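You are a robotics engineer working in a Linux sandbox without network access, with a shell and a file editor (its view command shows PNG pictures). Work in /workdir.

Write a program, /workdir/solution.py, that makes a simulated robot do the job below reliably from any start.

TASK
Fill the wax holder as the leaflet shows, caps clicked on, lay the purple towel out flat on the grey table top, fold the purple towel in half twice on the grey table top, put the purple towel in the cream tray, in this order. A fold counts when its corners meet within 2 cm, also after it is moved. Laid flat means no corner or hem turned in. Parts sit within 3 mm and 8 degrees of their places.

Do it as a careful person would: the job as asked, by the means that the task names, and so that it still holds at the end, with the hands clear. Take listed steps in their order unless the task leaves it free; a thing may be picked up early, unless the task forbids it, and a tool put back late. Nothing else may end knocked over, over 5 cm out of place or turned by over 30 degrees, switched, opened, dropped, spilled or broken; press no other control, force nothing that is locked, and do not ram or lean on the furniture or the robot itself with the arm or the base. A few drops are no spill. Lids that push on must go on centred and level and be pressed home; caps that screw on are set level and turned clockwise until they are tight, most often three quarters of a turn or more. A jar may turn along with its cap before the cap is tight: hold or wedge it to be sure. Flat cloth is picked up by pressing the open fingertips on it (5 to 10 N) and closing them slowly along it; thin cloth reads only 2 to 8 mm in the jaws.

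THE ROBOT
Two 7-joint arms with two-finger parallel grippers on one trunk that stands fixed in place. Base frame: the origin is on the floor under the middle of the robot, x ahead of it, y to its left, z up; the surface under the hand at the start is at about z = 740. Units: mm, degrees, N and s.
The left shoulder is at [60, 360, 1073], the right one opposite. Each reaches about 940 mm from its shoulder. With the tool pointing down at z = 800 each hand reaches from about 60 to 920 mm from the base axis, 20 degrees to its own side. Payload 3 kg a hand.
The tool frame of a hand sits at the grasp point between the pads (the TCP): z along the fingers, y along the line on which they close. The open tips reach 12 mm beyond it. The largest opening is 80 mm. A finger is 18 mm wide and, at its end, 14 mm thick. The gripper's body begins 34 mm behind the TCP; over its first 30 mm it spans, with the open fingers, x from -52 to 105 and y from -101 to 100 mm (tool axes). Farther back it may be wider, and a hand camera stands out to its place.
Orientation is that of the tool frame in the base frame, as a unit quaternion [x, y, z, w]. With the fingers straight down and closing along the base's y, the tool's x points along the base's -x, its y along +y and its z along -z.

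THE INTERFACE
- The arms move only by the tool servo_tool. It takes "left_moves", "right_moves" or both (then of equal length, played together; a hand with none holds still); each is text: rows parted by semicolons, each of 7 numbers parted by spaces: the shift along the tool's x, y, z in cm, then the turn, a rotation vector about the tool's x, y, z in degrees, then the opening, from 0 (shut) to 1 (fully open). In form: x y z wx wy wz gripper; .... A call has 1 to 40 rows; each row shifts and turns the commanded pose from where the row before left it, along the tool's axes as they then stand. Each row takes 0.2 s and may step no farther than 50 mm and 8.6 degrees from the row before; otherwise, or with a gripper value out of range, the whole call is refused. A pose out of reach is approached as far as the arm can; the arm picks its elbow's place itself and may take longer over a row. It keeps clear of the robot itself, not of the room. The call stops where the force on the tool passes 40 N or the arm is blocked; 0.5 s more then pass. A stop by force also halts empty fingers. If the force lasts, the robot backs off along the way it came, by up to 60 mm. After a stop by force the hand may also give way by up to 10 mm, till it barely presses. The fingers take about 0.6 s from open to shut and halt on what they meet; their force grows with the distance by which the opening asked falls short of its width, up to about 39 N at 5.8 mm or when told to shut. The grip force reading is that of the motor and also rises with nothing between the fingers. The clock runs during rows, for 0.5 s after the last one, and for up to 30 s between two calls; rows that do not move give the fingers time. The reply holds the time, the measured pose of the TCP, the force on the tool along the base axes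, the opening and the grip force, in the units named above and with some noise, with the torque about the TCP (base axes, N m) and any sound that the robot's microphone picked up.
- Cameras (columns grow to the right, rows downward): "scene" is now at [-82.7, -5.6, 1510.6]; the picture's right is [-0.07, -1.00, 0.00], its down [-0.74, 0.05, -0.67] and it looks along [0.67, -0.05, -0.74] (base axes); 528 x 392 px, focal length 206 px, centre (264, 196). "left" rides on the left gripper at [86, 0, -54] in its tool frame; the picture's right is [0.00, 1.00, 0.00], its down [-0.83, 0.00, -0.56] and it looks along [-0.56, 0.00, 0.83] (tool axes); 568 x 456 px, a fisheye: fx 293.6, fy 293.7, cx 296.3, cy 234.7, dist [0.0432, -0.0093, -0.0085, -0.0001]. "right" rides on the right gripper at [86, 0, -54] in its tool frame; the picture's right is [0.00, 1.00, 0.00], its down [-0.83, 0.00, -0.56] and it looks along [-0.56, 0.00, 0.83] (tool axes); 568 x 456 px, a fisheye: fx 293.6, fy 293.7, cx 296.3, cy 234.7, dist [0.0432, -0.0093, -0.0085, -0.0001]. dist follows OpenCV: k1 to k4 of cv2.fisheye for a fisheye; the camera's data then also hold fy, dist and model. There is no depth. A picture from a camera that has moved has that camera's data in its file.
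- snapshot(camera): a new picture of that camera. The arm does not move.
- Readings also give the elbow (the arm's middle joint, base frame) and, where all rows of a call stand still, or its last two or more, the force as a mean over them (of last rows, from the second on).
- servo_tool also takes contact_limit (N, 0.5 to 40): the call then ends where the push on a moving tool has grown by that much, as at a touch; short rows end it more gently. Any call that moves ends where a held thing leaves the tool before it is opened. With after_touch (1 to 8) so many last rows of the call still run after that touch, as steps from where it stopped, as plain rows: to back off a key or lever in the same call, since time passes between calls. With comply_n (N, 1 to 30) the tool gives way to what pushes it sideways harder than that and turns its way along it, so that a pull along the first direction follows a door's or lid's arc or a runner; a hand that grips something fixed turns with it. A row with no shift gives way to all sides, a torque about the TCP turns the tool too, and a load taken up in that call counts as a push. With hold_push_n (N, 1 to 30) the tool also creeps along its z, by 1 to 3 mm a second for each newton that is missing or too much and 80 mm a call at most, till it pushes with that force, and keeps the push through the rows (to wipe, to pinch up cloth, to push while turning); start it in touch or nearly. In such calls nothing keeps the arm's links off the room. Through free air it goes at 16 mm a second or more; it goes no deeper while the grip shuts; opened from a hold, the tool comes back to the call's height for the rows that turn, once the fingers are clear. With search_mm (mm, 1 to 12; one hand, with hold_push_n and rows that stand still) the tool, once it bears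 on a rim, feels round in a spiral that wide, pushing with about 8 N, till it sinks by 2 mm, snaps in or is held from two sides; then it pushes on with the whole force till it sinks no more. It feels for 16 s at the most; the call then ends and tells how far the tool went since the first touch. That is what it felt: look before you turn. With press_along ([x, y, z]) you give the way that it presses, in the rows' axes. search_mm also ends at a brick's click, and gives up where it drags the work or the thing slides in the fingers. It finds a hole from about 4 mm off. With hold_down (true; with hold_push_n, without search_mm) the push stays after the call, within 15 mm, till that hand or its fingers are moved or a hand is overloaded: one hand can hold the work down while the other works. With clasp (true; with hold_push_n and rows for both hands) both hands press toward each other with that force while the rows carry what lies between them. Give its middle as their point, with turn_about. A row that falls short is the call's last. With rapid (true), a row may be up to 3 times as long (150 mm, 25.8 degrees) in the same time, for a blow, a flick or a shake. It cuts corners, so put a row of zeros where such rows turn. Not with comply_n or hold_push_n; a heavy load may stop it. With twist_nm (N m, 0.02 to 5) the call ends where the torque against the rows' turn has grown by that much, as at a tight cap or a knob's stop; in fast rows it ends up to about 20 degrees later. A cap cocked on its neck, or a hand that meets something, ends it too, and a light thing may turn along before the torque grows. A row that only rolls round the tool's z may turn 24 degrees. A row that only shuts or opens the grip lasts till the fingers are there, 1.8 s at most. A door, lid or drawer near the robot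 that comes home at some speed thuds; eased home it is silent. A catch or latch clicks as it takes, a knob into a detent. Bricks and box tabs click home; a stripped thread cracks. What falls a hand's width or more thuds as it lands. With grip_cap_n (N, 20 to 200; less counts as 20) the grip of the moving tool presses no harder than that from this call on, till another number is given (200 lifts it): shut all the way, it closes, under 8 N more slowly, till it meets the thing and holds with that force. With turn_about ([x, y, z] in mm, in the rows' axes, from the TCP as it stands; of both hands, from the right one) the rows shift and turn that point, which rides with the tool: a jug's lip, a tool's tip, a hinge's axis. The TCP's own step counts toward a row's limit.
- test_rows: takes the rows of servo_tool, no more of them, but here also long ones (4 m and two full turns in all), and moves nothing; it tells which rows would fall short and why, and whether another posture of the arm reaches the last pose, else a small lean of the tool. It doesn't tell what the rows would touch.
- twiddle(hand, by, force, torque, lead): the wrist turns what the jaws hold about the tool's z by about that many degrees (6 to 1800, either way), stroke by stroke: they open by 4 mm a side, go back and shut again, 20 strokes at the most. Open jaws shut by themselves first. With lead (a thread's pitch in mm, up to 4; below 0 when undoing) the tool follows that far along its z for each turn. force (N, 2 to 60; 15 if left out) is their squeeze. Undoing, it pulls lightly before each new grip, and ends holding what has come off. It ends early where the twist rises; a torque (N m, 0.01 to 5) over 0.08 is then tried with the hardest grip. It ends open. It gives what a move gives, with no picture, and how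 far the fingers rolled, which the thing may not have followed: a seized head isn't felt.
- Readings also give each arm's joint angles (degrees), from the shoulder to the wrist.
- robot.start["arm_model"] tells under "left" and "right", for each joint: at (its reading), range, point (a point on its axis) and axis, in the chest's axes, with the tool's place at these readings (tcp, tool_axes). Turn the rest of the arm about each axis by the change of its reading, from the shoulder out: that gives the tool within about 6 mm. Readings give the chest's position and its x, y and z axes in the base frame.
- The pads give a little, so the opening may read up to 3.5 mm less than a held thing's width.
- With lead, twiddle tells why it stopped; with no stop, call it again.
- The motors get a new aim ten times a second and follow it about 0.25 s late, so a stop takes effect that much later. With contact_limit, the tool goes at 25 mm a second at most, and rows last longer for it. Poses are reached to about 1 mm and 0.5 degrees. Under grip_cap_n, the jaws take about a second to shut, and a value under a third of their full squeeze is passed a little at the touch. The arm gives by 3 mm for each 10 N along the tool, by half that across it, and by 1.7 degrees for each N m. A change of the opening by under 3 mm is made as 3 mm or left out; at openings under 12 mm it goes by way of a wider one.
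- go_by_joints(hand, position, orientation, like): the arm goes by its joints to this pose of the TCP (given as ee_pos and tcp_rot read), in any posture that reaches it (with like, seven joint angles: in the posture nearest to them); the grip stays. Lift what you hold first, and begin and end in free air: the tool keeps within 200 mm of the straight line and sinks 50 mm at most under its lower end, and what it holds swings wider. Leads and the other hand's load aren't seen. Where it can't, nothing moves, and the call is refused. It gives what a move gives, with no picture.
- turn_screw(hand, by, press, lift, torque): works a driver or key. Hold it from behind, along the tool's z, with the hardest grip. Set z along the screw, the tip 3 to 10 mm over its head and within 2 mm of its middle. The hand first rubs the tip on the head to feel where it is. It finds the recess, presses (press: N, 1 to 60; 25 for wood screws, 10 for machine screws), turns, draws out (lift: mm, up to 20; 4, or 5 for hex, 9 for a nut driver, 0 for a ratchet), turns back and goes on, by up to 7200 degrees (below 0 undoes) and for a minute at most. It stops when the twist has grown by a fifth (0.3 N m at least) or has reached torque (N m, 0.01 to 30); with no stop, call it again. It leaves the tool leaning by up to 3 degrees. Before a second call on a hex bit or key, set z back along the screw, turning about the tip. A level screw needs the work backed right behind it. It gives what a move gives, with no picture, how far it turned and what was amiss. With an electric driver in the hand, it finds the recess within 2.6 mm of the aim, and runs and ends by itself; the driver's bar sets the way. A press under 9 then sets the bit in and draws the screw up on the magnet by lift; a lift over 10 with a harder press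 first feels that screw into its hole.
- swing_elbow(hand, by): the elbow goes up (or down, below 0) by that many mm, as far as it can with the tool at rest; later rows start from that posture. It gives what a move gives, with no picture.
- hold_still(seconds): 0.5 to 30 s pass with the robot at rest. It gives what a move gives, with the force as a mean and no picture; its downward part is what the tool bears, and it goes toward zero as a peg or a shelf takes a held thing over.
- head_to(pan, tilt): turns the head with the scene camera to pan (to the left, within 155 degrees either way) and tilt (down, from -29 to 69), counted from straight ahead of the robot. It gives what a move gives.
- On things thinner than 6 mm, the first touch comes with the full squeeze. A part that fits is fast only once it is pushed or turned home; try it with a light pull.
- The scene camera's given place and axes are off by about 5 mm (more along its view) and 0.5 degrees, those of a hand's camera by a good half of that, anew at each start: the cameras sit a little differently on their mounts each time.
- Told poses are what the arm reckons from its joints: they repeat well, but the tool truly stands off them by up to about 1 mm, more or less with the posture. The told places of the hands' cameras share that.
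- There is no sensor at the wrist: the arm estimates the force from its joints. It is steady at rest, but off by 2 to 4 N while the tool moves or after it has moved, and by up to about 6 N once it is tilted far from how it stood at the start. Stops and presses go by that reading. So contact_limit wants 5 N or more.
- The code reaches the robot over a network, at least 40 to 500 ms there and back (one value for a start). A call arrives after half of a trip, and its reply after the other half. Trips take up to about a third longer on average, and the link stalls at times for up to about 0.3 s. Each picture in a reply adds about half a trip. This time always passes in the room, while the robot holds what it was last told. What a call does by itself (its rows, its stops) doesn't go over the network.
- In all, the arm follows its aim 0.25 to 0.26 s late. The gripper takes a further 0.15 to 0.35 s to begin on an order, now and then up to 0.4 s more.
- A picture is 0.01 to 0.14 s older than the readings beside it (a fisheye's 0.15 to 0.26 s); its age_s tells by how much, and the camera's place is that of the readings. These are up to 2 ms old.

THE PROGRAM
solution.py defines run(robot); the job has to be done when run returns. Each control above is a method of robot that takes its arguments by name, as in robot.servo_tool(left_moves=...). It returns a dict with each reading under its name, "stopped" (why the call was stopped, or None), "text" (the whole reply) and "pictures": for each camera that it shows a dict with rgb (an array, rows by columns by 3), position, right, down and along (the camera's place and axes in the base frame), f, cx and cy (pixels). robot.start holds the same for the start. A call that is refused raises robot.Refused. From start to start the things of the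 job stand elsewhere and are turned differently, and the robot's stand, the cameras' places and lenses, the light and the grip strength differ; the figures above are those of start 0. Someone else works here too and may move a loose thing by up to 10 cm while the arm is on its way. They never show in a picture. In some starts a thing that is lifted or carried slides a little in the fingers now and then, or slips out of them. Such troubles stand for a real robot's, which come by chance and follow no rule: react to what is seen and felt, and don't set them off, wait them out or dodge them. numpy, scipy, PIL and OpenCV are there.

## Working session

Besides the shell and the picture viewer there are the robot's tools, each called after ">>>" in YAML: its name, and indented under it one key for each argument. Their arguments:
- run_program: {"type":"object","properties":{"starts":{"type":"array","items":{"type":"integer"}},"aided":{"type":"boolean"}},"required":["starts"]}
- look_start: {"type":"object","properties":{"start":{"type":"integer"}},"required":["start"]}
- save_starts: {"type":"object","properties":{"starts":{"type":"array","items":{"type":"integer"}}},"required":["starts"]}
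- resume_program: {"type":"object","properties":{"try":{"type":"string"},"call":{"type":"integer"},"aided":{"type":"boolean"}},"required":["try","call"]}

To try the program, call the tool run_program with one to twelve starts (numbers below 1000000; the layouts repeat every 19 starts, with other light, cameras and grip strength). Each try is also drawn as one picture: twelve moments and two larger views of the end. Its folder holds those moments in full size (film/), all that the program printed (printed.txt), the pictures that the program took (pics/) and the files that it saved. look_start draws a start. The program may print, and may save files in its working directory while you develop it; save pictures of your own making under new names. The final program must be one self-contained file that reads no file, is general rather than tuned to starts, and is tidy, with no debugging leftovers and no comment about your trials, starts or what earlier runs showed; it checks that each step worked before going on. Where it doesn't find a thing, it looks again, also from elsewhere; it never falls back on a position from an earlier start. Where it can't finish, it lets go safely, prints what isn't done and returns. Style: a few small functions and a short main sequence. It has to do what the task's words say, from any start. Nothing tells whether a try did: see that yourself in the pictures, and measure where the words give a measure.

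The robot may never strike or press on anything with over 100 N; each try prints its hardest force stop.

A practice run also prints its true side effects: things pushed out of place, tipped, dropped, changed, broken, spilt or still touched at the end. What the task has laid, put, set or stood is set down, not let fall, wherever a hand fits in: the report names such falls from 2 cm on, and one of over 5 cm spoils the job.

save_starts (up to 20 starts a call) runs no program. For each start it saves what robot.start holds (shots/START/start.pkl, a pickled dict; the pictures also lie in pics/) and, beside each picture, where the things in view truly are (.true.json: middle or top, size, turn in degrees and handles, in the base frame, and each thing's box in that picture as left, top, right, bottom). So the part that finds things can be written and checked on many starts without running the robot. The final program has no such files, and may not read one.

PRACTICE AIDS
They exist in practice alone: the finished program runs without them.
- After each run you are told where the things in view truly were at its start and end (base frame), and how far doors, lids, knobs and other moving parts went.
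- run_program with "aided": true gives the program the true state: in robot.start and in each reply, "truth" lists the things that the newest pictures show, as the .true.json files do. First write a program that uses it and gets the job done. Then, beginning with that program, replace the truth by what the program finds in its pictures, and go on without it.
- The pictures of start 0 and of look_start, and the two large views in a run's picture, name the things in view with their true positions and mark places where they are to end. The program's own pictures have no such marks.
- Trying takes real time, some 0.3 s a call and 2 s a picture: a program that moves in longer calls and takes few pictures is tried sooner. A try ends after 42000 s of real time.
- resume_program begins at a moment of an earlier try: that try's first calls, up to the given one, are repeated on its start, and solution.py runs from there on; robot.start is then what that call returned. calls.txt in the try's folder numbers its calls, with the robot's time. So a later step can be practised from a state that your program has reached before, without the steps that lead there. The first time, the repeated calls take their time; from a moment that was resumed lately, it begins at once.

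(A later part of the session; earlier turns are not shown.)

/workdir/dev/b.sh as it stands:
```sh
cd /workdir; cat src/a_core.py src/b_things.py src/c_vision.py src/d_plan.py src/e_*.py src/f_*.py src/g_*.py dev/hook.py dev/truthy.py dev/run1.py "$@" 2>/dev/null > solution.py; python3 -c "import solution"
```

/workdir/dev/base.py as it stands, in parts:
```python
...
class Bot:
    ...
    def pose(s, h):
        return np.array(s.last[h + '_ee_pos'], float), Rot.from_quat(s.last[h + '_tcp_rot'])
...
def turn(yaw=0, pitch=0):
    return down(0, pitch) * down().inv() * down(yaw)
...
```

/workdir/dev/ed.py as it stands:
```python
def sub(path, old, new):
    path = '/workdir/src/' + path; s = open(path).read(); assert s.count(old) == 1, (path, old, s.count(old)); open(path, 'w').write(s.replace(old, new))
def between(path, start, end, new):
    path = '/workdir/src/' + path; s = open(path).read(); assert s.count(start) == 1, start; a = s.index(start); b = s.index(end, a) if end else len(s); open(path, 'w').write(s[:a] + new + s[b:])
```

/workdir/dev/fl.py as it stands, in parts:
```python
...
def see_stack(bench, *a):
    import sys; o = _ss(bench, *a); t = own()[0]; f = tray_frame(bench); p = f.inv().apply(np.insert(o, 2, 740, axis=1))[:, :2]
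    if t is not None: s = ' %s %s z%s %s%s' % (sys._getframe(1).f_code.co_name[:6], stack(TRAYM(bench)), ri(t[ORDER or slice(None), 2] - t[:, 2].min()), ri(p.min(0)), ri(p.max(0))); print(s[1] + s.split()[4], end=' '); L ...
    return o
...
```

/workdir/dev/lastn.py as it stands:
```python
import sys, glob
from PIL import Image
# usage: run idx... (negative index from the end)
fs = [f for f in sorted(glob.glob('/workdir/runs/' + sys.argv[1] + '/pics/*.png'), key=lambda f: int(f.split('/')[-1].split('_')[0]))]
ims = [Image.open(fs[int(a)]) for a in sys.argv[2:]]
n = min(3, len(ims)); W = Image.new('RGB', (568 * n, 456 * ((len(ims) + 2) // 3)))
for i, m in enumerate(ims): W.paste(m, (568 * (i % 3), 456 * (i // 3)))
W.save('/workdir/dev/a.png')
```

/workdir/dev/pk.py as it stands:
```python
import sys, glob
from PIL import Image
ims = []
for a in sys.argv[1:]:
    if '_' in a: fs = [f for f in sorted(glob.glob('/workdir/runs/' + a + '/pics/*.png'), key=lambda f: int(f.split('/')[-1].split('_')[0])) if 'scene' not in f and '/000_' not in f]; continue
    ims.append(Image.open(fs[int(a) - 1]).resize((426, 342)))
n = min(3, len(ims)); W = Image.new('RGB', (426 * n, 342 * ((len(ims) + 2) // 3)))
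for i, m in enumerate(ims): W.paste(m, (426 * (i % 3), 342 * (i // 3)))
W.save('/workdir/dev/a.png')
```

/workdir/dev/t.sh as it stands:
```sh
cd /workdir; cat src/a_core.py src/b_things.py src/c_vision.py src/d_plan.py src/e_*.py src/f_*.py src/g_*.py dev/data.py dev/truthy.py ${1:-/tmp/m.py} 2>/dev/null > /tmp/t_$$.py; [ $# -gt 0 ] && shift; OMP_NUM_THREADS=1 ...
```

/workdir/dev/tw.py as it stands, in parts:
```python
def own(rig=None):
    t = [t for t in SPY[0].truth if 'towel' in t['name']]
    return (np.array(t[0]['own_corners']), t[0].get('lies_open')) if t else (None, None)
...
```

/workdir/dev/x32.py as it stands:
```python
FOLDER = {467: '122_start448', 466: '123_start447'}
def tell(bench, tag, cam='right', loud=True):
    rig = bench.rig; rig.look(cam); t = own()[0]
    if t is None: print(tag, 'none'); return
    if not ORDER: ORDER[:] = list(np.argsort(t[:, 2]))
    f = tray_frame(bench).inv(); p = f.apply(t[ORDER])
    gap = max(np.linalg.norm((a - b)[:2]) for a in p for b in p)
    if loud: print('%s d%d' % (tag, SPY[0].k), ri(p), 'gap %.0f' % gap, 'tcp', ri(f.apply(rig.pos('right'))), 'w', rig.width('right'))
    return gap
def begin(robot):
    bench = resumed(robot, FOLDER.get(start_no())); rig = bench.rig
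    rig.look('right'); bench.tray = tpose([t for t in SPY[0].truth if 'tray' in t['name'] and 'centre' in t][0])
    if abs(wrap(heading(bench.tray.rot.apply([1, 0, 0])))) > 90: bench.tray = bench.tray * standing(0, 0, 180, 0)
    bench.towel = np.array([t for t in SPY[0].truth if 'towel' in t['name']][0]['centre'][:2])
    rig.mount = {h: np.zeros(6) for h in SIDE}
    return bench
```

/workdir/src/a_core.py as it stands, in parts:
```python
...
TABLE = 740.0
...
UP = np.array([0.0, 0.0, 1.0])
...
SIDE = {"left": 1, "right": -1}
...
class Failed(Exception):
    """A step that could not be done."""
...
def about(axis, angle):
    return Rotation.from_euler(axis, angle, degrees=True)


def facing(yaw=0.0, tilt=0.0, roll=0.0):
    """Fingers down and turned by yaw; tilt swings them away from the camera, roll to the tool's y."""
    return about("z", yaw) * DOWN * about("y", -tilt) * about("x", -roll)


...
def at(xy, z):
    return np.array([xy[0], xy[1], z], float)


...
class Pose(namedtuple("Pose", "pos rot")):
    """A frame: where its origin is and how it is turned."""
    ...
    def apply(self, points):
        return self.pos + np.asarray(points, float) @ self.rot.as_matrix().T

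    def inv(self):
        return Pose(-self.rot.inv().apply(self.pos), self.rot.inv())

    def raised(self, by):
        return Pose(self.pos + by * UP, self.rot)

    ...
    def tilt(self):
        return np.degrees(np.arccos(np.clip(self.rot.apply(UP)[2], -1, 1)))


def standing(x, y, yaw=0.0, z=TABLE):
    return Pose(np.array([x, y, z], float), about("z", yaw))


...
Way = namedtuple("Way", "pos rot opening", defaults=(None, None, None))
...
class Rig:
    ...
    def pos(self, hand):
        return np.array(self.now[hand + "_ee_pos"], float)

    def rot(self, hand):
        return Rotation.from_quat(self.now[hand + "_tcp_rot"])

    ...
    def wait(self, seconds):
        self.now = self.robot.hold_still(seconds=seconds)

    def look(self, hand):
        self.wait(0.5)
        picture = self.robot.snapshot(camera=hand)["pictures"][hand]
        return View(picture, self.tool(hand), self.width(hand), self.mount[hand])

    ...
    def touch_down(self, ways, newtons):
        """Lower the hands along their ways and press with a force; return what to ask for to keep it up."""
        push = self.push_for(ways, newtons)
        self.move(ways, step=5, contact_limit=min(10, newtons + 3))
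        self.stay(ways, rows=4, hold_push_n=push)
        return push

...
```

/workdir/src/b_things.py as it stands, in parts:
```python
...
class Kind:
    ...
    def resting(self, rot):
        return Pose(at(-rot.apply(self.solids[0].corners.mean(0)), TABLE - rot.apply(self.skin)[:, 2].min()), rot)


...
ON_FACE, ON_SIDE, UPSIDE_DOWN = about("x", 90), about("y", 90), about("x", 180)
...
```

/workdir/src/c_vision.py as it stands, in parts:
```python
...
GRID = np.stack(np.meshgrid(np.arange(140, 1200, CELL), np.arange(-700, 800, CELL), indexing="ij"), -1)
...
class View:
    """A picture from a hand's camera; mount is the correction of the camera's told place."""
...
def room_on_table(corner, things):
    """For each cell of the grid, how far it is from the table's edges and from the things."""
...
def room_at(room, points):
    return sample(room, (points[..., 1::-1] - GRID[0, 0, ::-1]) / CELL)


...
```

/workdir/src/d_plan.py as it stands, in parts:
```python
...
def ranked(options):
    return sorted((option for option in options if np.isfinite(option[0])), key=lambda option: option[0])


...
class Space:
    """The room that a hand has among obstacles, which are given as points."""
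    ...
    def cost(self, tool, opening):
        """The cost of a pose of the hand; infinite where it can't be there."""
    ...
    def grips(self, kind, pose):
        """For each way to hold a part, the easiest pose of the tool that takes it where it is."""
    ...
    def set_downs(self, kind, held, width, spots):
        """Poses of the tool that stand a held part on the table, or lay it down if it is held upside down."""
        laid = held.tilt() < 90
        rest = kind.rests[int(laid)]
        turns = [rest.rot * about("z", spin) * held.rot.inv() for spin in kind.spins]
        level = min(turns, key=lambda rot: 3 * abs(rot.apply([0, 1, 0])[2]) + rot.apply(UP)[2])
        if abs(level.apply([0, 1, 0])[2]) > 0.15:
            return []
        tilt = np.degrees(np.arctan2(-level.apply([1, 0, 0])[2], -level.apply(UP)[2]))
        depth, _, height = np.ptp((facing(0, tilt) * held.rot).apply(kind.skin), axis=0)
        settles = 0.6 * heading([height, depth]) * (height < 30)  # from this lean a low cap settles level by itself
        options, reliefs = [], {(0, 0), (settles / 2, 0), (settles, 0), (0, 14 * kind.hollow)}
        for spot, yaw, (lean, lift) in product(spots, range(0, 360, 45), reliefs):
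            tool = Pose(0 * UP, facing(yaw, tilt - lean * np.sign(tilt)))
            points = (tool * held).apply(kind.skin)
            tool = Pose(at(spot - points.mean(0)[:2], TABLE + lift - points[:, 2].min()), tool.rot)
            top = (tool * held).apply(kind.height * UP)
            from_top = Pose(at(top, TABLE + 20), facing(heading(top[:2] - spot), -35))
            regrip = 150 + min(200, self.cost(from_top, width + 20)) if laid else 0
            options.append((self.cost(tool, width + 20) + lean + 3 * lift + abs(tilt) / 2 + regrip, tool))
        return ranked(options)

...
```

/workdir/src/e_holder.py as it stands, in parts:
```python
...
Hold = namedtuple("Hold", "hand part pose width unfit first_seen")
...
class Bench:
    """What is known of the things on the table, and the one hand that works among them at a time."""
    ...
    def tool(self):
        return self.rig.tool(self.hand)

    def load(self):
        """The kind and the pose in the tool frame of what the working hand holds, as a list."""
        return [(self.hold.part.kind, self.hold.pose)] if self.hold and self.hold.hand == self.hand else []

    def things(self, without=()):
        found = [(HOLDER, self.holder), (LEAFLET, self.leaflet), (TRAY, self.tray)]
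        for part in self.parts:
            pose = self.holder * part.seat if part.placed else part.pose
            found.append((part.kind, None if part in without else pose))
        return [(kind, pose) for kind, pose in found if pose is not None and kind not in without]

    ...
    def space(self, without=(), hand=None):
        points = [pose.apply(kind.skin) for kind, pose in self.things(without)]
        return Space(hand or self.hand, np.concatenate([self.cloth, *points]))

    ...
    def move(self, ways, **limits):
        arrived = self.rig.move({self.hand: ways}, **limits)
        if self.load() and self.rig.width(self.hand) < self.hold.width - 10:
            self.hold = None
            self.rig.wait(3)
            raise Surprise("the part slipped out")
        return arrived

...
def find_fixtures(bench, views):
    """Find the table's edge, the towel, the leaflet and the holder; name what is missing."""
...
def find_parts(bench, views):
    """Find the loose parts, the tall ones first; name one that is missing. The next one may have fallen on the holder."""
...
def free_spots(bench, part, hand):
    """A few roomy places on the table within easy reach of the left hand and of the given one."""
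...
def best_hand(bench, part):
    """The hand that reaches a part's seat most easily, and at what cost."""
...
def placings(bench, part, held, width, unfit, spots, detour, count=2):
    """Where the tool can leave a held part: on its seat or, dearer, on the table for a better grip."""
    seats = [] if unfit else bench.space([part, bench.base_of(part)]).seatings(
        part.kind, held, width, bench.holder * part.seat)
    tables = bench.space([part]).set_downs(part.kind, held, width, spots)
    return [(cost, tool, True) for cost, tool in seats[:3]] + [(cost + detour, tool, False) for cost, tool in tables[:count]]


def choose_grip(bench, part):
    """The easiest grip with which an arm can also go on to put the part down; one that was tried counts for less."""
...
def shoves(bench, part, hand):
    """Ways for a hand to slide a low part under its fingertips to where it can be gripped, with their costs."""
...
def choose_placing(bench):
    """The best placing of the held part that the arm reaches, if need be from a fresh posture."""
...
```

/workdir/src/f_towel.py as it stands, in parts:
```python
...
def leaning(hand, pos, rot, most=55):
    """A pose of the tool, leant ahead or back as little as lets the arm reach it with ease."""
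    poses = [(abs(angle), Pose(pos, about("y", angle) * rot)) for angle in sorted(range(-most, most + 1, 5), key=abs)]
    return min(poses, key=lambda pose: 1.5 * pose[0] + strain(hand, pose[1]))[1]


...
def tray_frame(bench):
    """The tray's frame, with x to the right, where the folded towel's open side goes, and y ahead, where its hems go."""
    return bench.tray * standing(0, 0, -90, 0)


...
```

View /workdir/runs/133_start470/film.png

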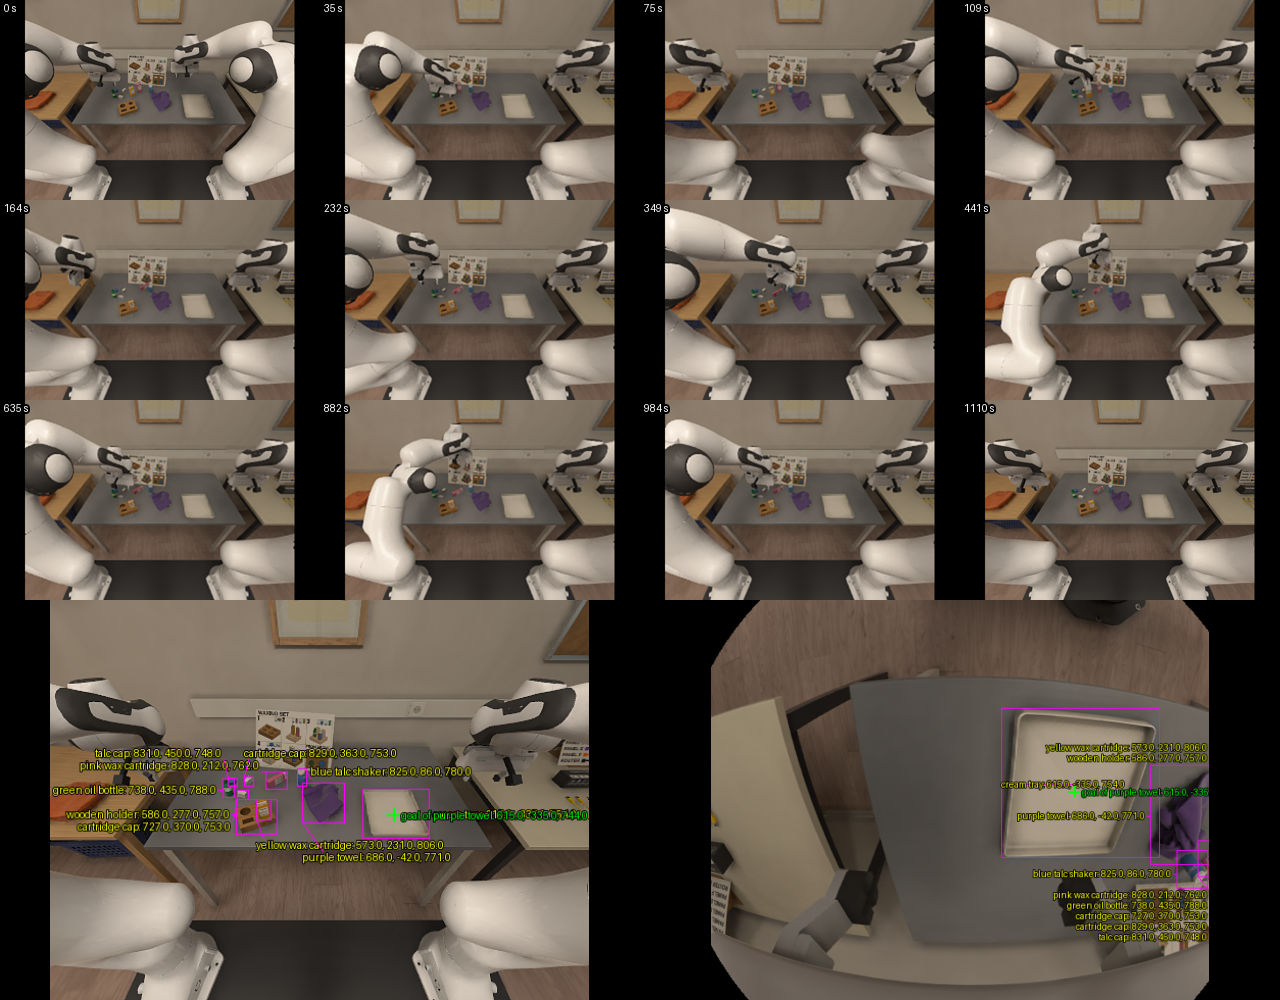

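```bash
cd /workdir && python3 dev/lastn.py 133_start470 20 24 28 34 38 44; cp dev/a.png dev/b.png;  python3 dev/lastn.py 133_start474 39 40 41; python3 - <<'E'
from PIL import Image
a=Image.open('/workdir/dev/a.png'); b=Image.open('/workdir/dev/b.png'); W=Image.new('RGB',(1704,1368)); W.paste(b,(0,0)); W.paste(a,(0,912)); W.resize((1278,1026)).save('/workdir/dev/a.png')
import glob,json,numpy as np
fs = sorted(glob.glob('/workdir/runs/133_start474/pics/*.json'), key=lambda f: int(f.split('/')[-1].split('_')[0]))
for i,f in list(enumerate(fs))[50:64]:
    j=json.load(open(f)); print(i, f.split('/')[-1][:-10], ','.join(map(str,np.round(j['position']).astype(int))), end='; ')
E
echo; awk '$1>=160 && $1<=235' runs/133_start474/calls.txt | grep -v hold_ | awk '{printf "%s %s %s; ", $1,$2,substr($4,1,2)}'; echo; sed -n 325,440p src/e_holder.py
```

```text
50 231 454,274,1048; 51 235 542,523,894; 52 239 484,584,818; 53 243 485,584,780; 54 250 470,331,1135; 55 253 643,381,1128; 56 257 682,270,1134; 57 260 762,310,1140; 58 263 561,590,1134; 59 266 439,156,1135; 60 269 575,18,1128; 61 273 719,180,1114; 62 278 568,327,1048; 63 281 454,275,1048; 
160 314.7 se; 162 316.4 sn; 163 317.1 te; 164 318.6 se; 166 328.7 se; 168 330.3 sn; 169 333.4 se; 171 335.1 sn; 172 339.9 se; 174 341.6 sn; 175 346.1 se; 177 347.7 sn; 178 352.2 se; 180 353.8 sn; 181 358.0 se; 183 359.7 sn; 184 362.7 se; 186 364.3 sn; 187 368.6 se; 189 370.1 sn; 190 376.0 se; 192 377.7 sn; 193 382.8 se; 195 384.4 sn; 196 403.1 se; 198 404.7 sn; 199 409.0 te; 200 416.4 se; 202 418.1 sn; 203 420.8 se; 204 422.6 se; 206 424.2 sn; 207 425.0 te; 208 427.3 se; 210 436.1 se; 212 437.8 sn; 213 440.8 se; 215 442.4 sn; 216 447.2 se; 218 448.9 sn; 219 453.3 se; 221 454.9 sn; 222 459.3 se; 224 460.9 sn; 225 465.1 se; 227 466.9 sn; 228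 469.8 se; 230 471.5 sn; 231 475.6 se; 233 477.2 sn; 234 482.1 se; 235 485.1 go; 

def held_pose(view, kind, pose):
    """A gripped part's pose in the tool frame, as the hand's camera sees it."""
    found = fit([view], kind.in_shade, view.tool * pose, slack=[0.5, 0.5, 0.5, 0, 0, 0], reaches=(6, 3, 2))
    return view.tool.inv() * found.pose


def slide_of(view, kind, pose):
    """How far a gripped part has slid from a pose, down or along the fingers, in the tool frame."""
    start = view.tool * pose
    fits = [fit([view], kind.in_shade, frame * nudge([0, 0, by, 0, 0, 0]) * frame.inv() * start,
                slack=[0.1, 0.1, 1, 0, 0, 0], frame=frame, reaches=(4, 2))
            for frame in (Pose(start.pos, DOWN), view.tool) for by in range(0, 31, 3)]
    best = max(fits, key=lambda found: found.score)
    slide = view.tool.rot.inv().apply(best.pose.pos - start.pos)
    return slide * (best.score > fits[0].score + 0.1 or np.linalg.norm(fits[0].pose.pos - best.pose.pos) < 2)


def seen_close(bench, part):
    """The pose of the part below the hand, by whichever of its looks suits the light there."""
    view, kind = bench.rig.look(bench.hand), part.kind
    fits = [fit([view], looks, part.pose, bench.things([part]), [5, 5, 0, 0, 0, 5 * (lying(part.pose) or not kind.round)])
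            for looks in (CAP.rim if kind is CAP and part.pose.tilt() > 135 else kind, kind.in_shade)]
    for found in sorted(fits, key=lambda found: -found.score):
        if found.score > 0.3 and np.linalg.norm(found.pose.pos - part.pose.pos) < 8:
            return found.pose
    raise Surprise("the %s is not where it was" % kind.name)


def pick_up(bench, part):
    grip = choose_grip(bench, part)
    rig, hand, kind = bench.rig, bench.hand, part.kind
    top = part.pose.apply(kind.skin)[:, 2].max()
    bench.follow(bench.route_to(grip.tool.raised(top + 30 - grip.tool.pos[2]), grip.width + 14))
    seen = seen_close(bench, part)
    aim = seen * part.pose.inv() * grip.tool
    bench.follow([Way(at(aim.pos, rig.pos(hand)[2]), aim.rot), Way(aim.pos)], contact_limit=8)
    rig.stay([hand], 0)
    if abs(rig.width(hand) - grip.width) > 4:
        rig.stay([hand], grip.width + 14)
        raise Surprise("the %s is not in the jaws" % kind.name)
    view = rig.look(hand)
    off = aim.inv() * view.tool
    held = (aim * nudge(np.r_[off.pos, off.rot.as_rotvec(degrees=True)] * [1, 0, 1, 0, 1, 0])).inv() * seen
    bench.hold = Hold(hand, part, held, grip.width, grip.unfit, held_pose(view, kind, held))
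    part.pose = None


def note_sliding(bench, view):
    hold = bench.hold
    slide = slide_of(view, hold.part.kind, hold.first_seen)
    if np.linalg.norm(slide) > 2:
        shift = Pose(slide, Rotation.identity())
        bench.hold = hold._replace(pose=shift * hold.pose, first_seen=shift * hold.first_seen)


def let_go(bench, room):
    bench.rig.stay([bench.hand], bench.hold.width + room)
    bench.hold = None
    bench.rise()


def set_on_table(bench, tool):
    bench.follow(bench.route_to(tool.raised(25)))
    bench.move([Way(*tool.raised(-5))], step=3, contact_limit=6)
    let_go(bench, 20)


def seen_seat(bench, part, view):
    """Where the part is to go, from a close view of the holder and, for a cap, of the part below it."""
    found = fit([view], HOLDER, bench.holder, bench.in_view([HOLDER]), slack=[5, 5, 0, 0, 0, 3])
    if found.seen > 15:
        if found.score < 0.4 or np.linalg.norm(found.pose.pos - bench.holder.pos) > 10:
            raise Surprise("the holder is not where it was")
        bench.holder = found.pose
    base = bench.base_of(part)
    if not base:
        return bench.holder * part.seat
    below = fit([view], base.kind, bench.holder * base.seat, bench.in_view([base]),
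                slack=[0.3, 0.3, 0, 0, 0, 0.5], reaches=(4, 2))
    return below.pose * base.seat.inv() * part.seat


def aim_at(seat, hold, tool):
    """The pose of the tool, turned as little as may be, that puts the held part on the seat."""
    spin = heading((seat.inv() * tool * hold.pose).rot.apply([1, 0, 0]))
    return seat * standing(0, 0, spin if hold.part.kind.round else spin - wrap(spin, 180), 0) * hold.pose.inv()


def lower_in(bench, part, tool):
    """Lower the held part onto its seat and press a cap home, trying a little aside where it meets a rim."""
    rig, base = bench.rig, bench.base_of(part)
    rim = (base.seat.pos[2] + base.kind.height if base else HOLDER.height) - part.seat.pos[2]
    for aside in ((0, 0), (0, 0), (1.6, 0), (-1.6, 0), (0, 1.6), (0, -1.6), (3.2, 0), (-3.2, 0)):
        bench.follow([Way(*tool.raised(rim + 6))], step=15)
        tool = aim_at(seen_seat(bench, part, rig.look(bench.hand)), bench.hold, tool)
        aim = Pose(tool.pos + about("z", heading(tool.rot.apply([1, 0, 0]))).apply([*aside, 0]), tool.rot)
        bench.follow([Way(*aim.raised(rim + 4))])
        bench.move([Way(*aim.raised(-2))], step=3, contact_limit=9)
        if base:
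            part.snapped = bench.tool().pos[2] < tool.pos[2] + rim - 4 and press(bench, 26)
        if base and part.snapped or bench.tool().pos[2] < tool.pos[2] + (4 if base else 8):
            return
        bench.move([Way(at(bench.tool().pos, tool.pos[2] + rim + 35))], step=10)
        note_sliding(bench, rig.look(bench.hand))
        tool = aim_at(bench.holder * part.seat, bench.hold, tool)
    bench.hold = bench.hold._replace(unfit=True)
    raise Surprise("the %s does not go in" % part.kind.name)


def press(bench, force):
    """Press straight down; tell whether a cap snapped home."""
    snapped = bench.rig.heard("snap")
    bench.rig.stay([bench.hand], rows=8, hold_push_n=force, press_along=bench.tool().rot.inv().apply(-UP).tolist())
    return snapped or bench.rig.heard("snap")
```

View /workdir/dev/a.png

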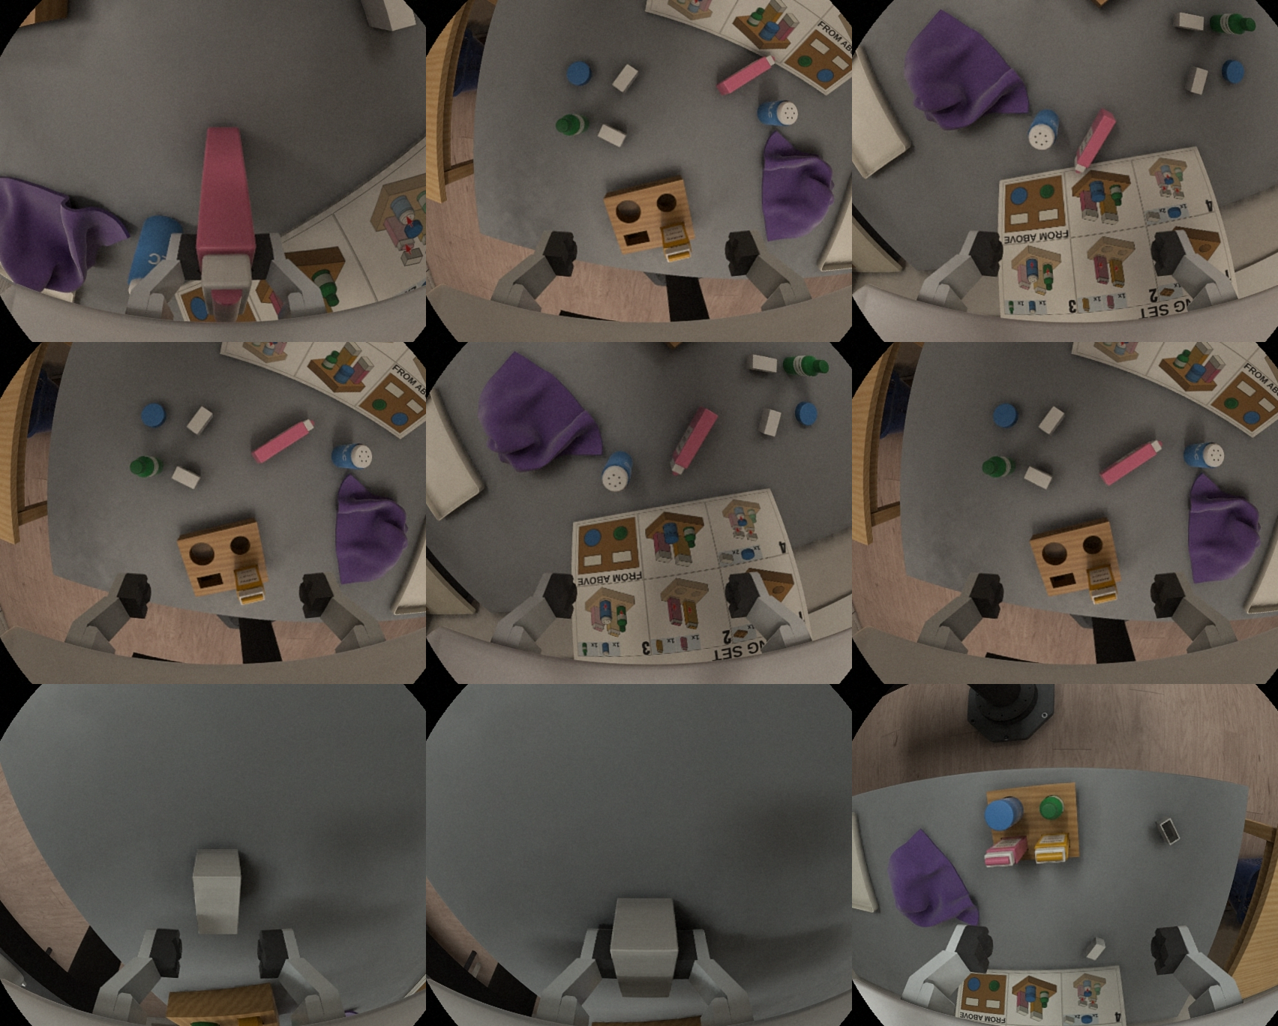

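```bash
cd /workdir && sed -n 50,104p src/b_things.py; ls -d runs/12[0-3]_start4* | while read d; do n=${d##*start}; [ $((n%19)) = 14 -o $((n%19)) = 18 ] && echo $d $((n%19)); done; cat dev/fallen.py | head -50; cat > /tmp/m.py <<'E'
import pickle, json
from PIL import Image
st = pickle.load(open('/workdir/runs/123_start451/state.pkl', 'rb'))
P = lambda p: Pose(p[0], Rotation.from_quat(p[1]))
b = Bench(None); b.corner = st[0]; b.holder, b.leaflet, b.tray = map(P, st[1:4])
def view(n):
    j = json.load(open('/workdir/runs/133_start470/pics/%d_left.json' % n)); j['rgb'] = np.array(Image.open('/workdir/runs/133_start470/pics/%d_left.png' % n).convert('RGB'))
    R = Rotation.align_vectors([j['right'], j['down'], j['along']], [[0, 1, 0], [-.83, 0, -.56], [-.56, 0, .83]])[0]
    return View(j, Pose(np.array(j['position']) - R.apply([86, 0, -54]), R), 80, np.zeros(6))
for ns in ((138, 141, 144, 148, 161), (179, 183, 186, 189, 202)):
    views = [view(n) for n in ns]
    b.parts[0].placed = True
    print(find_fixtures(b, views), find_parts(b, views)); part = b.parts[1]; print(part.pose.pos, part.pose.rot.as_matrix().round(2).tolist())
    least, seater = best_hand(b, part); spots = free_spots(b, part, seater); print(least, seater, spots)
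    for hand in SIDE:
      for g in ranked(b.space([part], hand).grips(part.kind, part.pose))[:8]:
        held = g.tool.inv() * part.pose
        print(hand, round(g.cost), round(held.tilt()), [(round(c), s) for c, t, s in placings(b, part, held, g.width, g.unfit, spots, least + 110)])
E
sh dev/t.sh
```

```text
        return np.where(rate < 0, share, 0).max(1) < np.where(rate > 0, share, 1).min(1).clip(max=1)


class Kind:
    """A sort of thing: its solids, the heights to grip it at and the other ways it may lie."""

    def __init__(self, name, solids, grips=(), falls=()):
        self.name, self.solids, self.grips = name, solids, grips
        self.hollow, self.in_shade = name.endswith("cap"), self
        self.height = max(solid.top for solid in solids)
        self.round = len(solids[0].outline) > 4
        self.spins = range(0, 360, 15 if self.round else 180)
        self.skin = thinned(np.concatenate([np.r_[s.corners, s.marks, faces_of(s)] for s in solids]))
        self.middle = self.height / 2 * UP
        self.rests = [standing(0, 0)] + [self.resting(rot) for rot in falls]

    def resting(self, rot):
        return Pose(at(-rot.apply(self.solids[0].corners.mean(0)), TABLE - rot.apply(self.skin)[:, 2].min()), rot)


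def faces_of(solid):
    """Points spread over the walls of a solid."""
    low, high = np.split(solid.corners, 2)
    rings = [low + s * (high - low) for s in np.linspace(0, 1, int((solid.top - solid.foot) / 14) + 2)]
    return np.concatenate([between(ring[i - 1], ring[i], 14) for ring in rings for i in range(len(ring))])


def thinned(points):
    return points[np.sort(np.unique(np.round(points / 7), axis=0, return_index=True)[1])]


def cartridge(colour):
    solids = [Solid(colour, box(43.4, 22.6), 0.3, 100), Solid("white", box(39.5, 18), 100, 114),
              Solid(colour, box(34, 11), 114, 120, (1, 0.6))]
    return Kind(colour + " cartridge", solids, (93, 99), (ON_FACE, ON_SIDE))


ON_FACE, ON_SIDE, UPSIDE_DOWN = about("x", 90), about("y", 90), about("x", 180)
HOLES = [box(46.4, 25.4, -36, 32), box(46.4, 25.4, 36, 32), disc(36.4, -36, -26), disc(46.4, 36, -26)]
HOLDER = Kind("holder", [Solid("wood", box(148, 124), 0, 34)] + [Solid("dark", hole, 33, 34) for hole in HOLES])
YELLOW, PINK = cartridge("yellow"), cartridge("pink")
TALC = Kind("talc shaker", [Solid("blue", disc(44), 1.5, 70), Solid("white", disc(37.5), 70, 81)], (60, 66, 83), (ON_FACE,))
OIL = Kind("oil bottle", [Solid("green", disc(33.5), 1.5, 64), Solid(None, disc(33.5), 64, 80, (0.5, 0.5)),
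                          Solid("green", disc(20), 80, 96)], (92,), (ON_FACE,))
TALC_CAP = Kind("talc cap", [Solid("blue", disc(44), 0, 16.5)], (14,), (ON_FACE,))
CAP = Kind("cartridge cap", [Solid("white", box(44, 23), 0, 26)], (16, 19), (ON_FACE, ON_SIDE))
CAP.in_shade = Kind("cartridge cap", [Solid("shaded", box(44, 23), 0, 26)])
CAP.rim = Kind("rim", [Solid("rim", box(42.5, 21.5), 0, 26)])
CAP.rim.rests = [CAP.resting(UPSIDE_DOWN)]
TALC_CAP.rim = Kind("rim", [Solid("rim", disc(42.5), 0, 16.5)])
TRAY = Kind("tray", [Solid("white", box(275, 235), 0, 28), Solid(None, box(255, 215), 0, 28),
                     Solid(None, box(235, 195), 0, 28)])
LEAFLET = Kind("leaflet", [Solid("white", box(193, 420), 0, 265, (0.02, 1), 54)])

# The leaflet's steps: each part with its place in the holder's frame.
runs/120_start432 14
runs/120_start436 18
runs/123_start451 14
runs/123_start455 18
def fallen_run(s):
    st = pickle.load(open('runs/048_start%d/state.pkl' % s, 'rb')); D = load_run('runs/048_start%d' % s)[st[6]:]
    V = views_of(D, st[4]['left']); b = Bench(None)
    P = lambda p: Pose(p[0], Rotation.from_quat(p[1]))
    b.corner = st[0]; b.holder, b.leaflet, b.tray = map(P, st[1:4])
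    return b, V, [t for t in truths(D) if t['centre'][2] > 700]
None oil bottle
[782.42155549 258.65861678 761.7       ] [[0.0, 0.72, 0.69], [-0.0, 0.69, -0.72], [-1.0, 0.0, 0.0]]
7.200410735087509 left [array([592., 540.]), array([596., 540.]), array([600., 540.])]
left 81 80 []
left 86 85 []
None oil bottle
[743.83753082 258.98278684 761.7       ] [[0.0, 0.72, 0.7], [-0.0, 0.7, -0.72], [-1.0, 0.0, 0.0]]
7.199726639044275 left [array([592., 540.]), array([596., 540.]), array([600., 540.])]
left 81 80 []
left 86 85 []
```

```bash
cd /workdir && nproc && PYTHONPATH=dev python3 - <<'E'
from ed import *
sub('d_plan.py', '''        laid = held.tilt() < 90
        rest = kind.rests[int(laid)]
        turns = [rest.rot * about("z", spin) * held.rot.inv() for spin in kind.spins]
        level = min(turns, key=lambda rot: 3 * abs(rot.apply([0, 1, 0])[2]) + rot.apply(UP)[2])
''', '''        turns = [(rank, rest.rot * about("z", spin) * held.rot.inv()) for rank, rest in enumerate(kind.rests)
                 for spin in kind.spins if (rank > 0) == (held.tilt() < 90)]
        rank, level = min(turns, key=lambda turn: 3 * abs(turn[1].apply([0, 1, 0])[2]) + turn[1].apply(UP)[2])
''')
sub('d_plan.py', "regrip = 150 + min(200, self.cost(from_top, width + 20)) if laid else 0", "regrip = 150 * rank + min(200, self.cost(from_top, width + 20)) if rank else 0")
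E
cat > dev/mc.py <<'E'
import pickle, glob, re, ast, sys, time
from multiprocessing import Pool
RUNS = {int(f.split('start')[-1].split('/')[0]) % 19: f for f in sorted(glob.glob('/workdir/runs/12[023]_start*/state.pkl'))}
class FakeRig:
    def can(s, hand, ways): return True
def make(layout):
    st = pickle.load(open(RUNS[layout], 'rb')); P = lambda p: Pose(p[0], Rotation.from_quat(p[1]))
    b = Bench(FakeRig()); b.corner = st[0]; b.holder, b.leaflet, b.tray = map(P, st[1:4])
    b.use = lambda h: setattr(b, 'hand', h); b.route_to = lambda *a: []
    found = re.findall(r'search \S+ ([a-z ]+) (\[\S+\]) y(\S+) t0 sc 0.[6-9]', open(RUNS[layout].replace('state.pkl', 'log.txt')).read())
    for p in b.parts:
        f = next(f for f in found if f[0] == p.kind.name); found.remove(f); p.pose = standing(*ast.literal_eval(f[1])[:2], float(f[2]))
    c = np.array([b.corner[0] + 190, b.tray.pos[1] + 315]); g = GRID[::3, ::3]; g = g[np.linalg.norm(g - c, axis=2) < 95]
    b.cloth = np.concatenate([np.insert(g, 2, TABLE + h, axis=1) for h in (5, 30, 55)])
    return b
Space.route = lambda *a: []
def shove(bench, part):
    for _, hand, tool, shift in ranked(way for hand in SIDE for way in shoves(bench, part, hand))[:1]:
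        part.pose = Pose(part.pose.pos + shift, part.pose.rot); return
    raise Failed('noshove')
def case(seed):
    r = np.random.default_rng(seed); layout = r.choice(list(RUNS)); b = make(layout); k = r.integers(7); part = b.parts[k]
    for p in b.parts[:k]: p.placed = True
    room = room_on_table(b.corner, b.things([part])); rests = part.kind.rests[1:] if not part.kind.hollow else [*part.kind.rests[:1 if part.kind.round else 3], part.kind.resting(UPSIDE_DOWN)]
    while True:
        i = r.integers(len(rests)); pose = standing(*(part.pose.pos[:2] + r.normal(0, 55, 2)), r.uniform(0, 360), 0) * rests[i]
        if room_at(room, pose.apply(part.kind.skin)).min() > 4 and cKDTree(b.cloth).query(pose.apply(part.kind.skin))[0].min() > 12: break
    part.pose = pose; return b, part, 's%d L%d %s%d rest%d %s' % (seed, layout, part.kind.name, k, i, pose.apply(part.kind.middle)[:2].round().tolist())
def trial(seed):
    b, part, name = case(seed); steps = ''
    try:
        for n in range(10):
            try: g = choose_grip(b, part)
            except Surprise: steps += 'S'; continue
            held = g.tool.inv() * part.pose; b.hold = Hold(b.hand, part, held, g.width, g.unfit, held)
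            tool, seated = choose_placing(b); b.hold = None
            if seated: return True, name, steps + '.'
            p = tool * held; rests = part.kind.rests + [part.kind.resting(UPSIDE_DOWN)] * part.kind.hollow
            up = p.rot.inv().apply(UP); ups = [(q.rot * about('z', s)).inv().apply(UP) for q in rests for s in part.kind.spins]; u = max(ups, key=lambda u: u @ up)
            rot = Rotation.align_vectors([UP], [p.rot.apply(u)])[0] * p.rot; mid = p.apply(part.kind.middle)
            part.pose = Pose(at(mid - rot.apply(part.kind.middle), TABLE - rot.apply(part.kind.skin)[:, 2].min()), rot); steps += 'U' if part.pose.tilt() < 45 else 'L'
    except Failed as e: return False, name, steps + ' ' + str(e)
    return False, name, steps
if __name__ == '__main__':
    import warnings; warnings.simplefilter('ignore')
    seeds = range(int(sys.argv[1]), int(sys.argv[2])) if sys.argv[1] != 'l' else list(map(int, sys.argv[2:]))
    n = 0
    for ok, name, steps in Pool(4).imap_unordered(trial, seeds):
        n += 1
        if not ok or len(steps) > 5 or sys.argv[1] == 'l': print(n, ok, name, steps, flush=True)
    print('done', n)
E
time timeout 500 sh dev/t.sh dev/mc.py 0 160
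```

```text
2
done 0Exception ignored in: <function Pool.__del__ at 0x7f417eb46e80>
Traceback (most recent call last):
OSError: [Errno 9] Bad file descriptor

real	0m0.564s
user	0m0.456s
sys	0m0.115s
```

```bash
cd /workdir && for r in 123_start447 123_start449 123_start450 123_start451 123_start452 123_start453 122_start441 122_start442; do grep "ib,it,ot" runs/$r/log.txt | grep " z\[" | sed 's/.*#  \(......\).* z\(\[[^]]*\]\).*/\1\2/' | tr '\n' ' ' | sed 's/square/Q/g; s/stroke/s/g; s/put_in/P/g; s/turn_t/T/g'; echo; grep OVER runs/$r/log.txt | tail -4 | sed 's/.* own \(\S*\) .*/\1/' | python3 -c "
import sys,ast
print('   ', [[p[2]-740 for p in ast.literal_eval(l)] for l in sys.stdin])"; done; ls -d runs/11[7-9]* runs/121* runs/124*; cat runs/121*/printed.txt runs/118*/printed.txt runs/119*/printed.txt 2>/dev/null | cut -c1-150 | head -30
```

```text
T[0,4,9,28] Q[0,4,9,27] s[0,3,9,33] s[0,2,9,36] s[0,0,5,35] P[0,0,6,25] Q[0,0,5,25] Q[0,0,5,30] s[1,0,5,31] s[0,0,6,43] s[0,1,6,45] s[0,1,7,46] s[0,0,7,46] s[2,0,6,37] 
    [[3, 3, 6, 3], [3, 3, 9, 20], [3, 3, 10, 20], [3, 31, 12, 7]]
T[0,6,18,24] Q[0,6,18,24] s[0,7,30,30] P[0,6,11,19] Q[0,6,11,18] Q[0,6,11,20] s[0,6,13,35] s[0,5,10,32] 
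    [[3, 3, 11, 4], [3, 3, 11, 19], [3, 3, 10, 18], [3, 28, 21, 9]]
T[0,6,12,24] Q[0,6,12,24] s[0,5,11,42] s[0,5,9,38] P[0,6,8,18] Q[0,6,8,17] Q[0,6,7,20] s[0,6,7,29] s[0,6,5,26] 
    [[8, 9, 3, 3], [10, 9, 3, 3], [10, 10, 5, 3], [9, 15, 26, 3]]
T[0,10,14,26] Q[0,9,14,26] s[0,8,16,41] s[0,8,16,47] s[0,5,11,36] P[0,2,8,19] Q[0,1,8,19] Q[0,1,11,22] s[0,4,11,35] s[0,4,10,19] 
    [[3, 3, 11, 7], [3, 3, 15, 21], [3, 3, 13, 20], [3, 29, 17, 13]]
T[0,1,13,17] Q[0,1,21,21] s[2,0,20,34] s[2,0,19,41] s[0,3,21,19] P[0,3,13,14] Q[0,3,12,11] Q[0,2,12,10] s[0,2,8,21] s[0,2,8,23] s[0,2,9,25] s[0,5,12,28] s[0,7,13,30] s[0,5,9,26] 
    [[7, 14, 3, 8], [9, 10, 3, 6], [9, 11, 3, 7], [9, 21, 25, 7]]
T[0,6,9,27] Q[0,3,9,31] s[0,1,9,38] s[0,0,7,36] P[0,4,6,21] Q[0,3,6,21] Q[0,3,6,32] s[0,5,7,42] s[0,4,8,35] 
    [[3, 3, 10, 3], [3, 3, 8, 18], [3, 3, 8, 17], [3, 30, 12, 9]]
T[0,4,3,28] Q[0,5,1,38] even_u[0,6,1,43] even_u[0,6,1,39] P[0,3,0,27] Q[0,4,0,28] Q[0,5,0,34] even_u[0,5,0,38] even_u[0,5,0,41] even_u[0,6,0,36] 
    [[3, 3, 11, 3], [3, 3, 9, 20], [3, 3, 13, 20], [3, 30, 3, 8]]
T[0,4,10,22] Q[0,4,6,34] even_u[0,4,5,46] even_u[0,2,3,33] P[0,0,0,13] Q[0,0,0,11] Q[0,1,0,17] even_u[0,2,0,30] 
    [[4, 13, 7, 4], [5, 13, 6, 4], [6, 10, 5, 4], [7, 12, 26, 3]]
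runs/117_start421
runs/118_start418
runs/119_start418
runs/121_start431
runs/124_start450
 [[99,104,7],[89,99,8],[57,106,16],[79,100,43]] gap 42 3d 43
centre [[75,105,7],[62,105,10],[34,106,15],[53,102,42]] gap 41 3d 42
centre [[50,105,7],[37,106,10],[9,105,15],[28,103,41]] gap 41 3d 42
centre [[94,103,7],[81,106,9],[51,105,14],[72,102,40]] gap 43 3d 44
 square ib,it,ot [[-12,3],[-43,3],[-23,7]] max 43 z1,6,34 [-58,-66][108,146]
 square ib,it,ot [[-6,1],[-34,1],[-12,0]] max 34 z1,10,39 [-34,-77][112,139]
 still_ ib,it,ot [[-6,0],[-14,0],[-4,-7]] max 14 z2,9,52 [-30,-76][117,138]
 [[112,131,7],[106,131,9],[98,131,16],[108,124,59]] gap 14 3d 53
a [690,92,778] 4.8 [-1.4, -3.9, -1.0] [[725,-161,743],[726,136,743],[688,116,794],[675,-168,765]]
b [690,92,764] 4.8 [-4.1, -2.0, 1.2] [[724,-161,743],[726,136,743],[691,114,780],[675,-169,753]]
4 [696,92,763] 25.8 [-2.3, 0.0, -1.1] [[718,-161,743],[728,136,743],[705,110,784],[697,-174,771]]
8 [704,92,764] 41.8 [-2.7, 0.6, 0.0] [[719,-161,743],[727,136,743],[710,93,795],[714,-175,760]]
12 [712,92,764] 58.1 [-2.1, -1.2, -0.1] [[719,-161,743],[727,136,743],[749,106,781],[714,-175,760]]
19 [720,92,764] 74.3 [-1.3, 0.2, -1.9] [[720,-161,743],[727,136,743],[754,108,770],[714,-175,760]]
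20 [720,91,853] 74.1 [-1.2, 0.8, -1.5] [[720,-161,743],[727,136,743],[758,110,743],[714,-175,760]]
b [690,92,761] 4.8 [-3.3, 0.7, 4.8] [[723,-161,743],[726,137,743],[694,114,779],[673,-166,754]]
8 [704,92,759] 41.6 [-2.0, 0.1, 5.8] [[718,-163,743],[729,136,743],[692,107,790],[680,-168,761]]
20 [720,92,847] 74.3 [-2.8, 0.4, -2.2] [[718,-162,743],[728,136,743],[758,111,743],[715,-175,758]]
```

```bash
cd /workdir && sed -i 's/    for ok, name, steps in Pool(4).imap_unordered(trial, seeds):/    pool = Pool(2)\n    for ok, name, steps in pool.imap_unordered(trial, seeds):/' dev/mc.py; (nice sh dev/t.sh dev/mc.py 0 300 > /tmp/mc.txt 2>&1 &) ; sleep 2; cat > dev/x36.py <<'E'
def pat(bench, off=(10, 14), n=6, by=(0, 0), rows=4):
    rig, frame = bench.rig, tray_frame(bench); p = frame.inv().apply(own()[0]); c = p[p[:, 2].argmax(), :2]
    spot = np.minimum(c - off, (117.5 - 16, 137.5 - 21)) - by
    start = leaning("right", frame.apply(at(spot, 28)), frame.rot * facing(180), 30)
    rig.move({"right": [Way(*start.raised(100), 0), Way(*start.raised(45))]})
    push = rig.touch_down({"right": [Way(*start)]}, n)
    if any(by): rig.move({"right": [Way(rig.pos("right") + frame.rot.apply([*by, 0]))]}, step=3, hold_push_n=push)
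    if rows > 4: rig.wait(rows / 5)
    tell(bench, ' down')
    rig.move({"right": [Way(rig.pos("right") + 80 * UP)]}, step=10); tell(bench, 'pat')
def side(bench):
    c = own()[0].mean(0)
    bench.rig.move({'right': [Way(at(c, 900) + [0, -20, 0], facing(90, 0), 80), Way(at(c, 800) + [0, -20, 0])]}); bench.rig.look('right')
    bench.rig.move({'right': [Way(at(c, 880) + [0, -20, 0])]})
def run(robot):
    bench = begin(robot); o = see_stack(bench); tell(bench, 'start'); side(bench)
    pat(bench); side(bench); pat(bench, (3, 6)); side(bench); pat(bench, (3, 6), 12, rows=25); side(bench); bench.rig.wait(10); tell(bench, 'later')
E
sh dev/b.sh dev/tw.py dev/fl.py dev/x32.py dev/x36.py; tail -2 runs/132_start467/calls.txt
```

```text
704 1345.6 s hold_still
705 1345.7 s snapshot
```

>>> resume_program:
  try: "132_start467"
  call: 705
  aided: true

```text
start 467: the program ran to its end; ended at 1418 s after 51 calls; force stops 0; side effects: none; picture: runs/134_start467/film.png
truly, at the start (base frame, mm): wooden holder middle [577.0, 380.0, 757.0], turned 74.0 degrees; yellow wax cartridge middle [858.0, 294.0, 800.0], turned -14.0 degrees; pink wax cartridge middle [631.0, 234.0, 800.0], turned 77.0 degrees; green oil bottle middle [624.0, 553.0, 788.0], turned 77.0 degrees; blue talc shaker middle [530.0, 542.0, 780.0], turned -76.0 degrees; cartridge cap middle [865.0, 204.0, 753.0], turned 161.0 degrees; cartridge cap middle [693.0, 381.0, 753.0], turned 106.0 degrees; talc cap middle [780.0, 394.0, 748.0], turned -166.0 degrees; purple towel middle [600.0, 13.0, 767.0], its own corners [[545.0, -63.0, 743.0], [637.0, 16.0, 742.0], [686.0, 141.0, 756.0], [466.0, 31.0, 745.0]], 27% lying open; grey table top top [810.0, 50.0, 740.0], turned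 -90.0 degrees; cream tray inside top [615.0, -285.0, 744.0], turned -90.0 degrees; cream tray middle [615.0, -285.0, 754.0], turned -90.0 degrees
truly, at the end (base frame, mm): wooden holder middle [578.0, 380.0, 757.0], turned 74.0 degrees; yellow wax cartridge middle [538.0, 354.0, 806.0], turned -106.0 degrees; pink wax cartridge middle [558.0, 424.0, 806.0], turned 74.0 degrees; green oil bottle middle [593.0, 338.0, 794.0], turned 16.0 degrees; blue talc shaker middle [613.0, 408.0, 786.0], turned -150.0 degrees; cartridge cap middle [538.0, 354.0, 859.0], turned -105.0 degrees; cartridge cap middle [558.0, 424.0, 859.0], turned 74.0 degrees; talc cap middle [613.0, 408.0, 825.0], turned 163.0 degrees; purple towel middle [651.0, -337.0, 758.0], its own corners [[730.0, -406.0, 747.0], [747.0, -403.0, 767.0], [740.0, -411.0, 747.0], [740.0, -405.0, 750.0]], 25% lying open; grey table top top [810.0, 50.0, 740.0], turned -90.0 degrees; cream tray inside top [618.0, -296.0, 744.0], turned -91.0 degrees; cream tray middle [618.0, -296.0, 754.0], turned -91.0 degrees
r17 start d3 [[109,111,7],[105,119,10],[109,117,15],[99,125,43]] gap 17 tcp [38,28,221] w 79.8
 down d5 [[109,111,5],[108,119,5],[110,118,7],[102,127,22]] gap 17 tcp [88,112,33] w 0.0
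pat d6 [[107,111,7],[103,118,9],[109,118,11],[101,128,39]] gap 18 tcp [88,111,110] w 0.0
 down d8 [[106,113,5],[105,120,7],[110,122,6],[102,127,14]] gap 15 tcp [97,117,29] w 0.0
pat d9 [[104,112,7],[103,120,10],[109,120,7],[101,129,30]] gap 17 tcp [97,117,107] w 0.0
 down d11 [[104,113,5],[103,122,7],[110,125,6],[101,129,11]] gap 16 tcp [98,118,27] w 0.0
pat d12 [[104,112,7],[103,122,10],[109,122,7],[101,129,27]] gap 17 tcp [98,117,101] w 0.0
later d14 [[104,112,7],[103,122,10],[109,122,7],[101,129,27]] gap 17 tcp [124,122,140] w 79.8
```

```bash
cd /workdir && cat /tmp/mc.txt; python3 dev/pk.py 134_start467 4 5 7 8 10 13
```

```text
done 0
```

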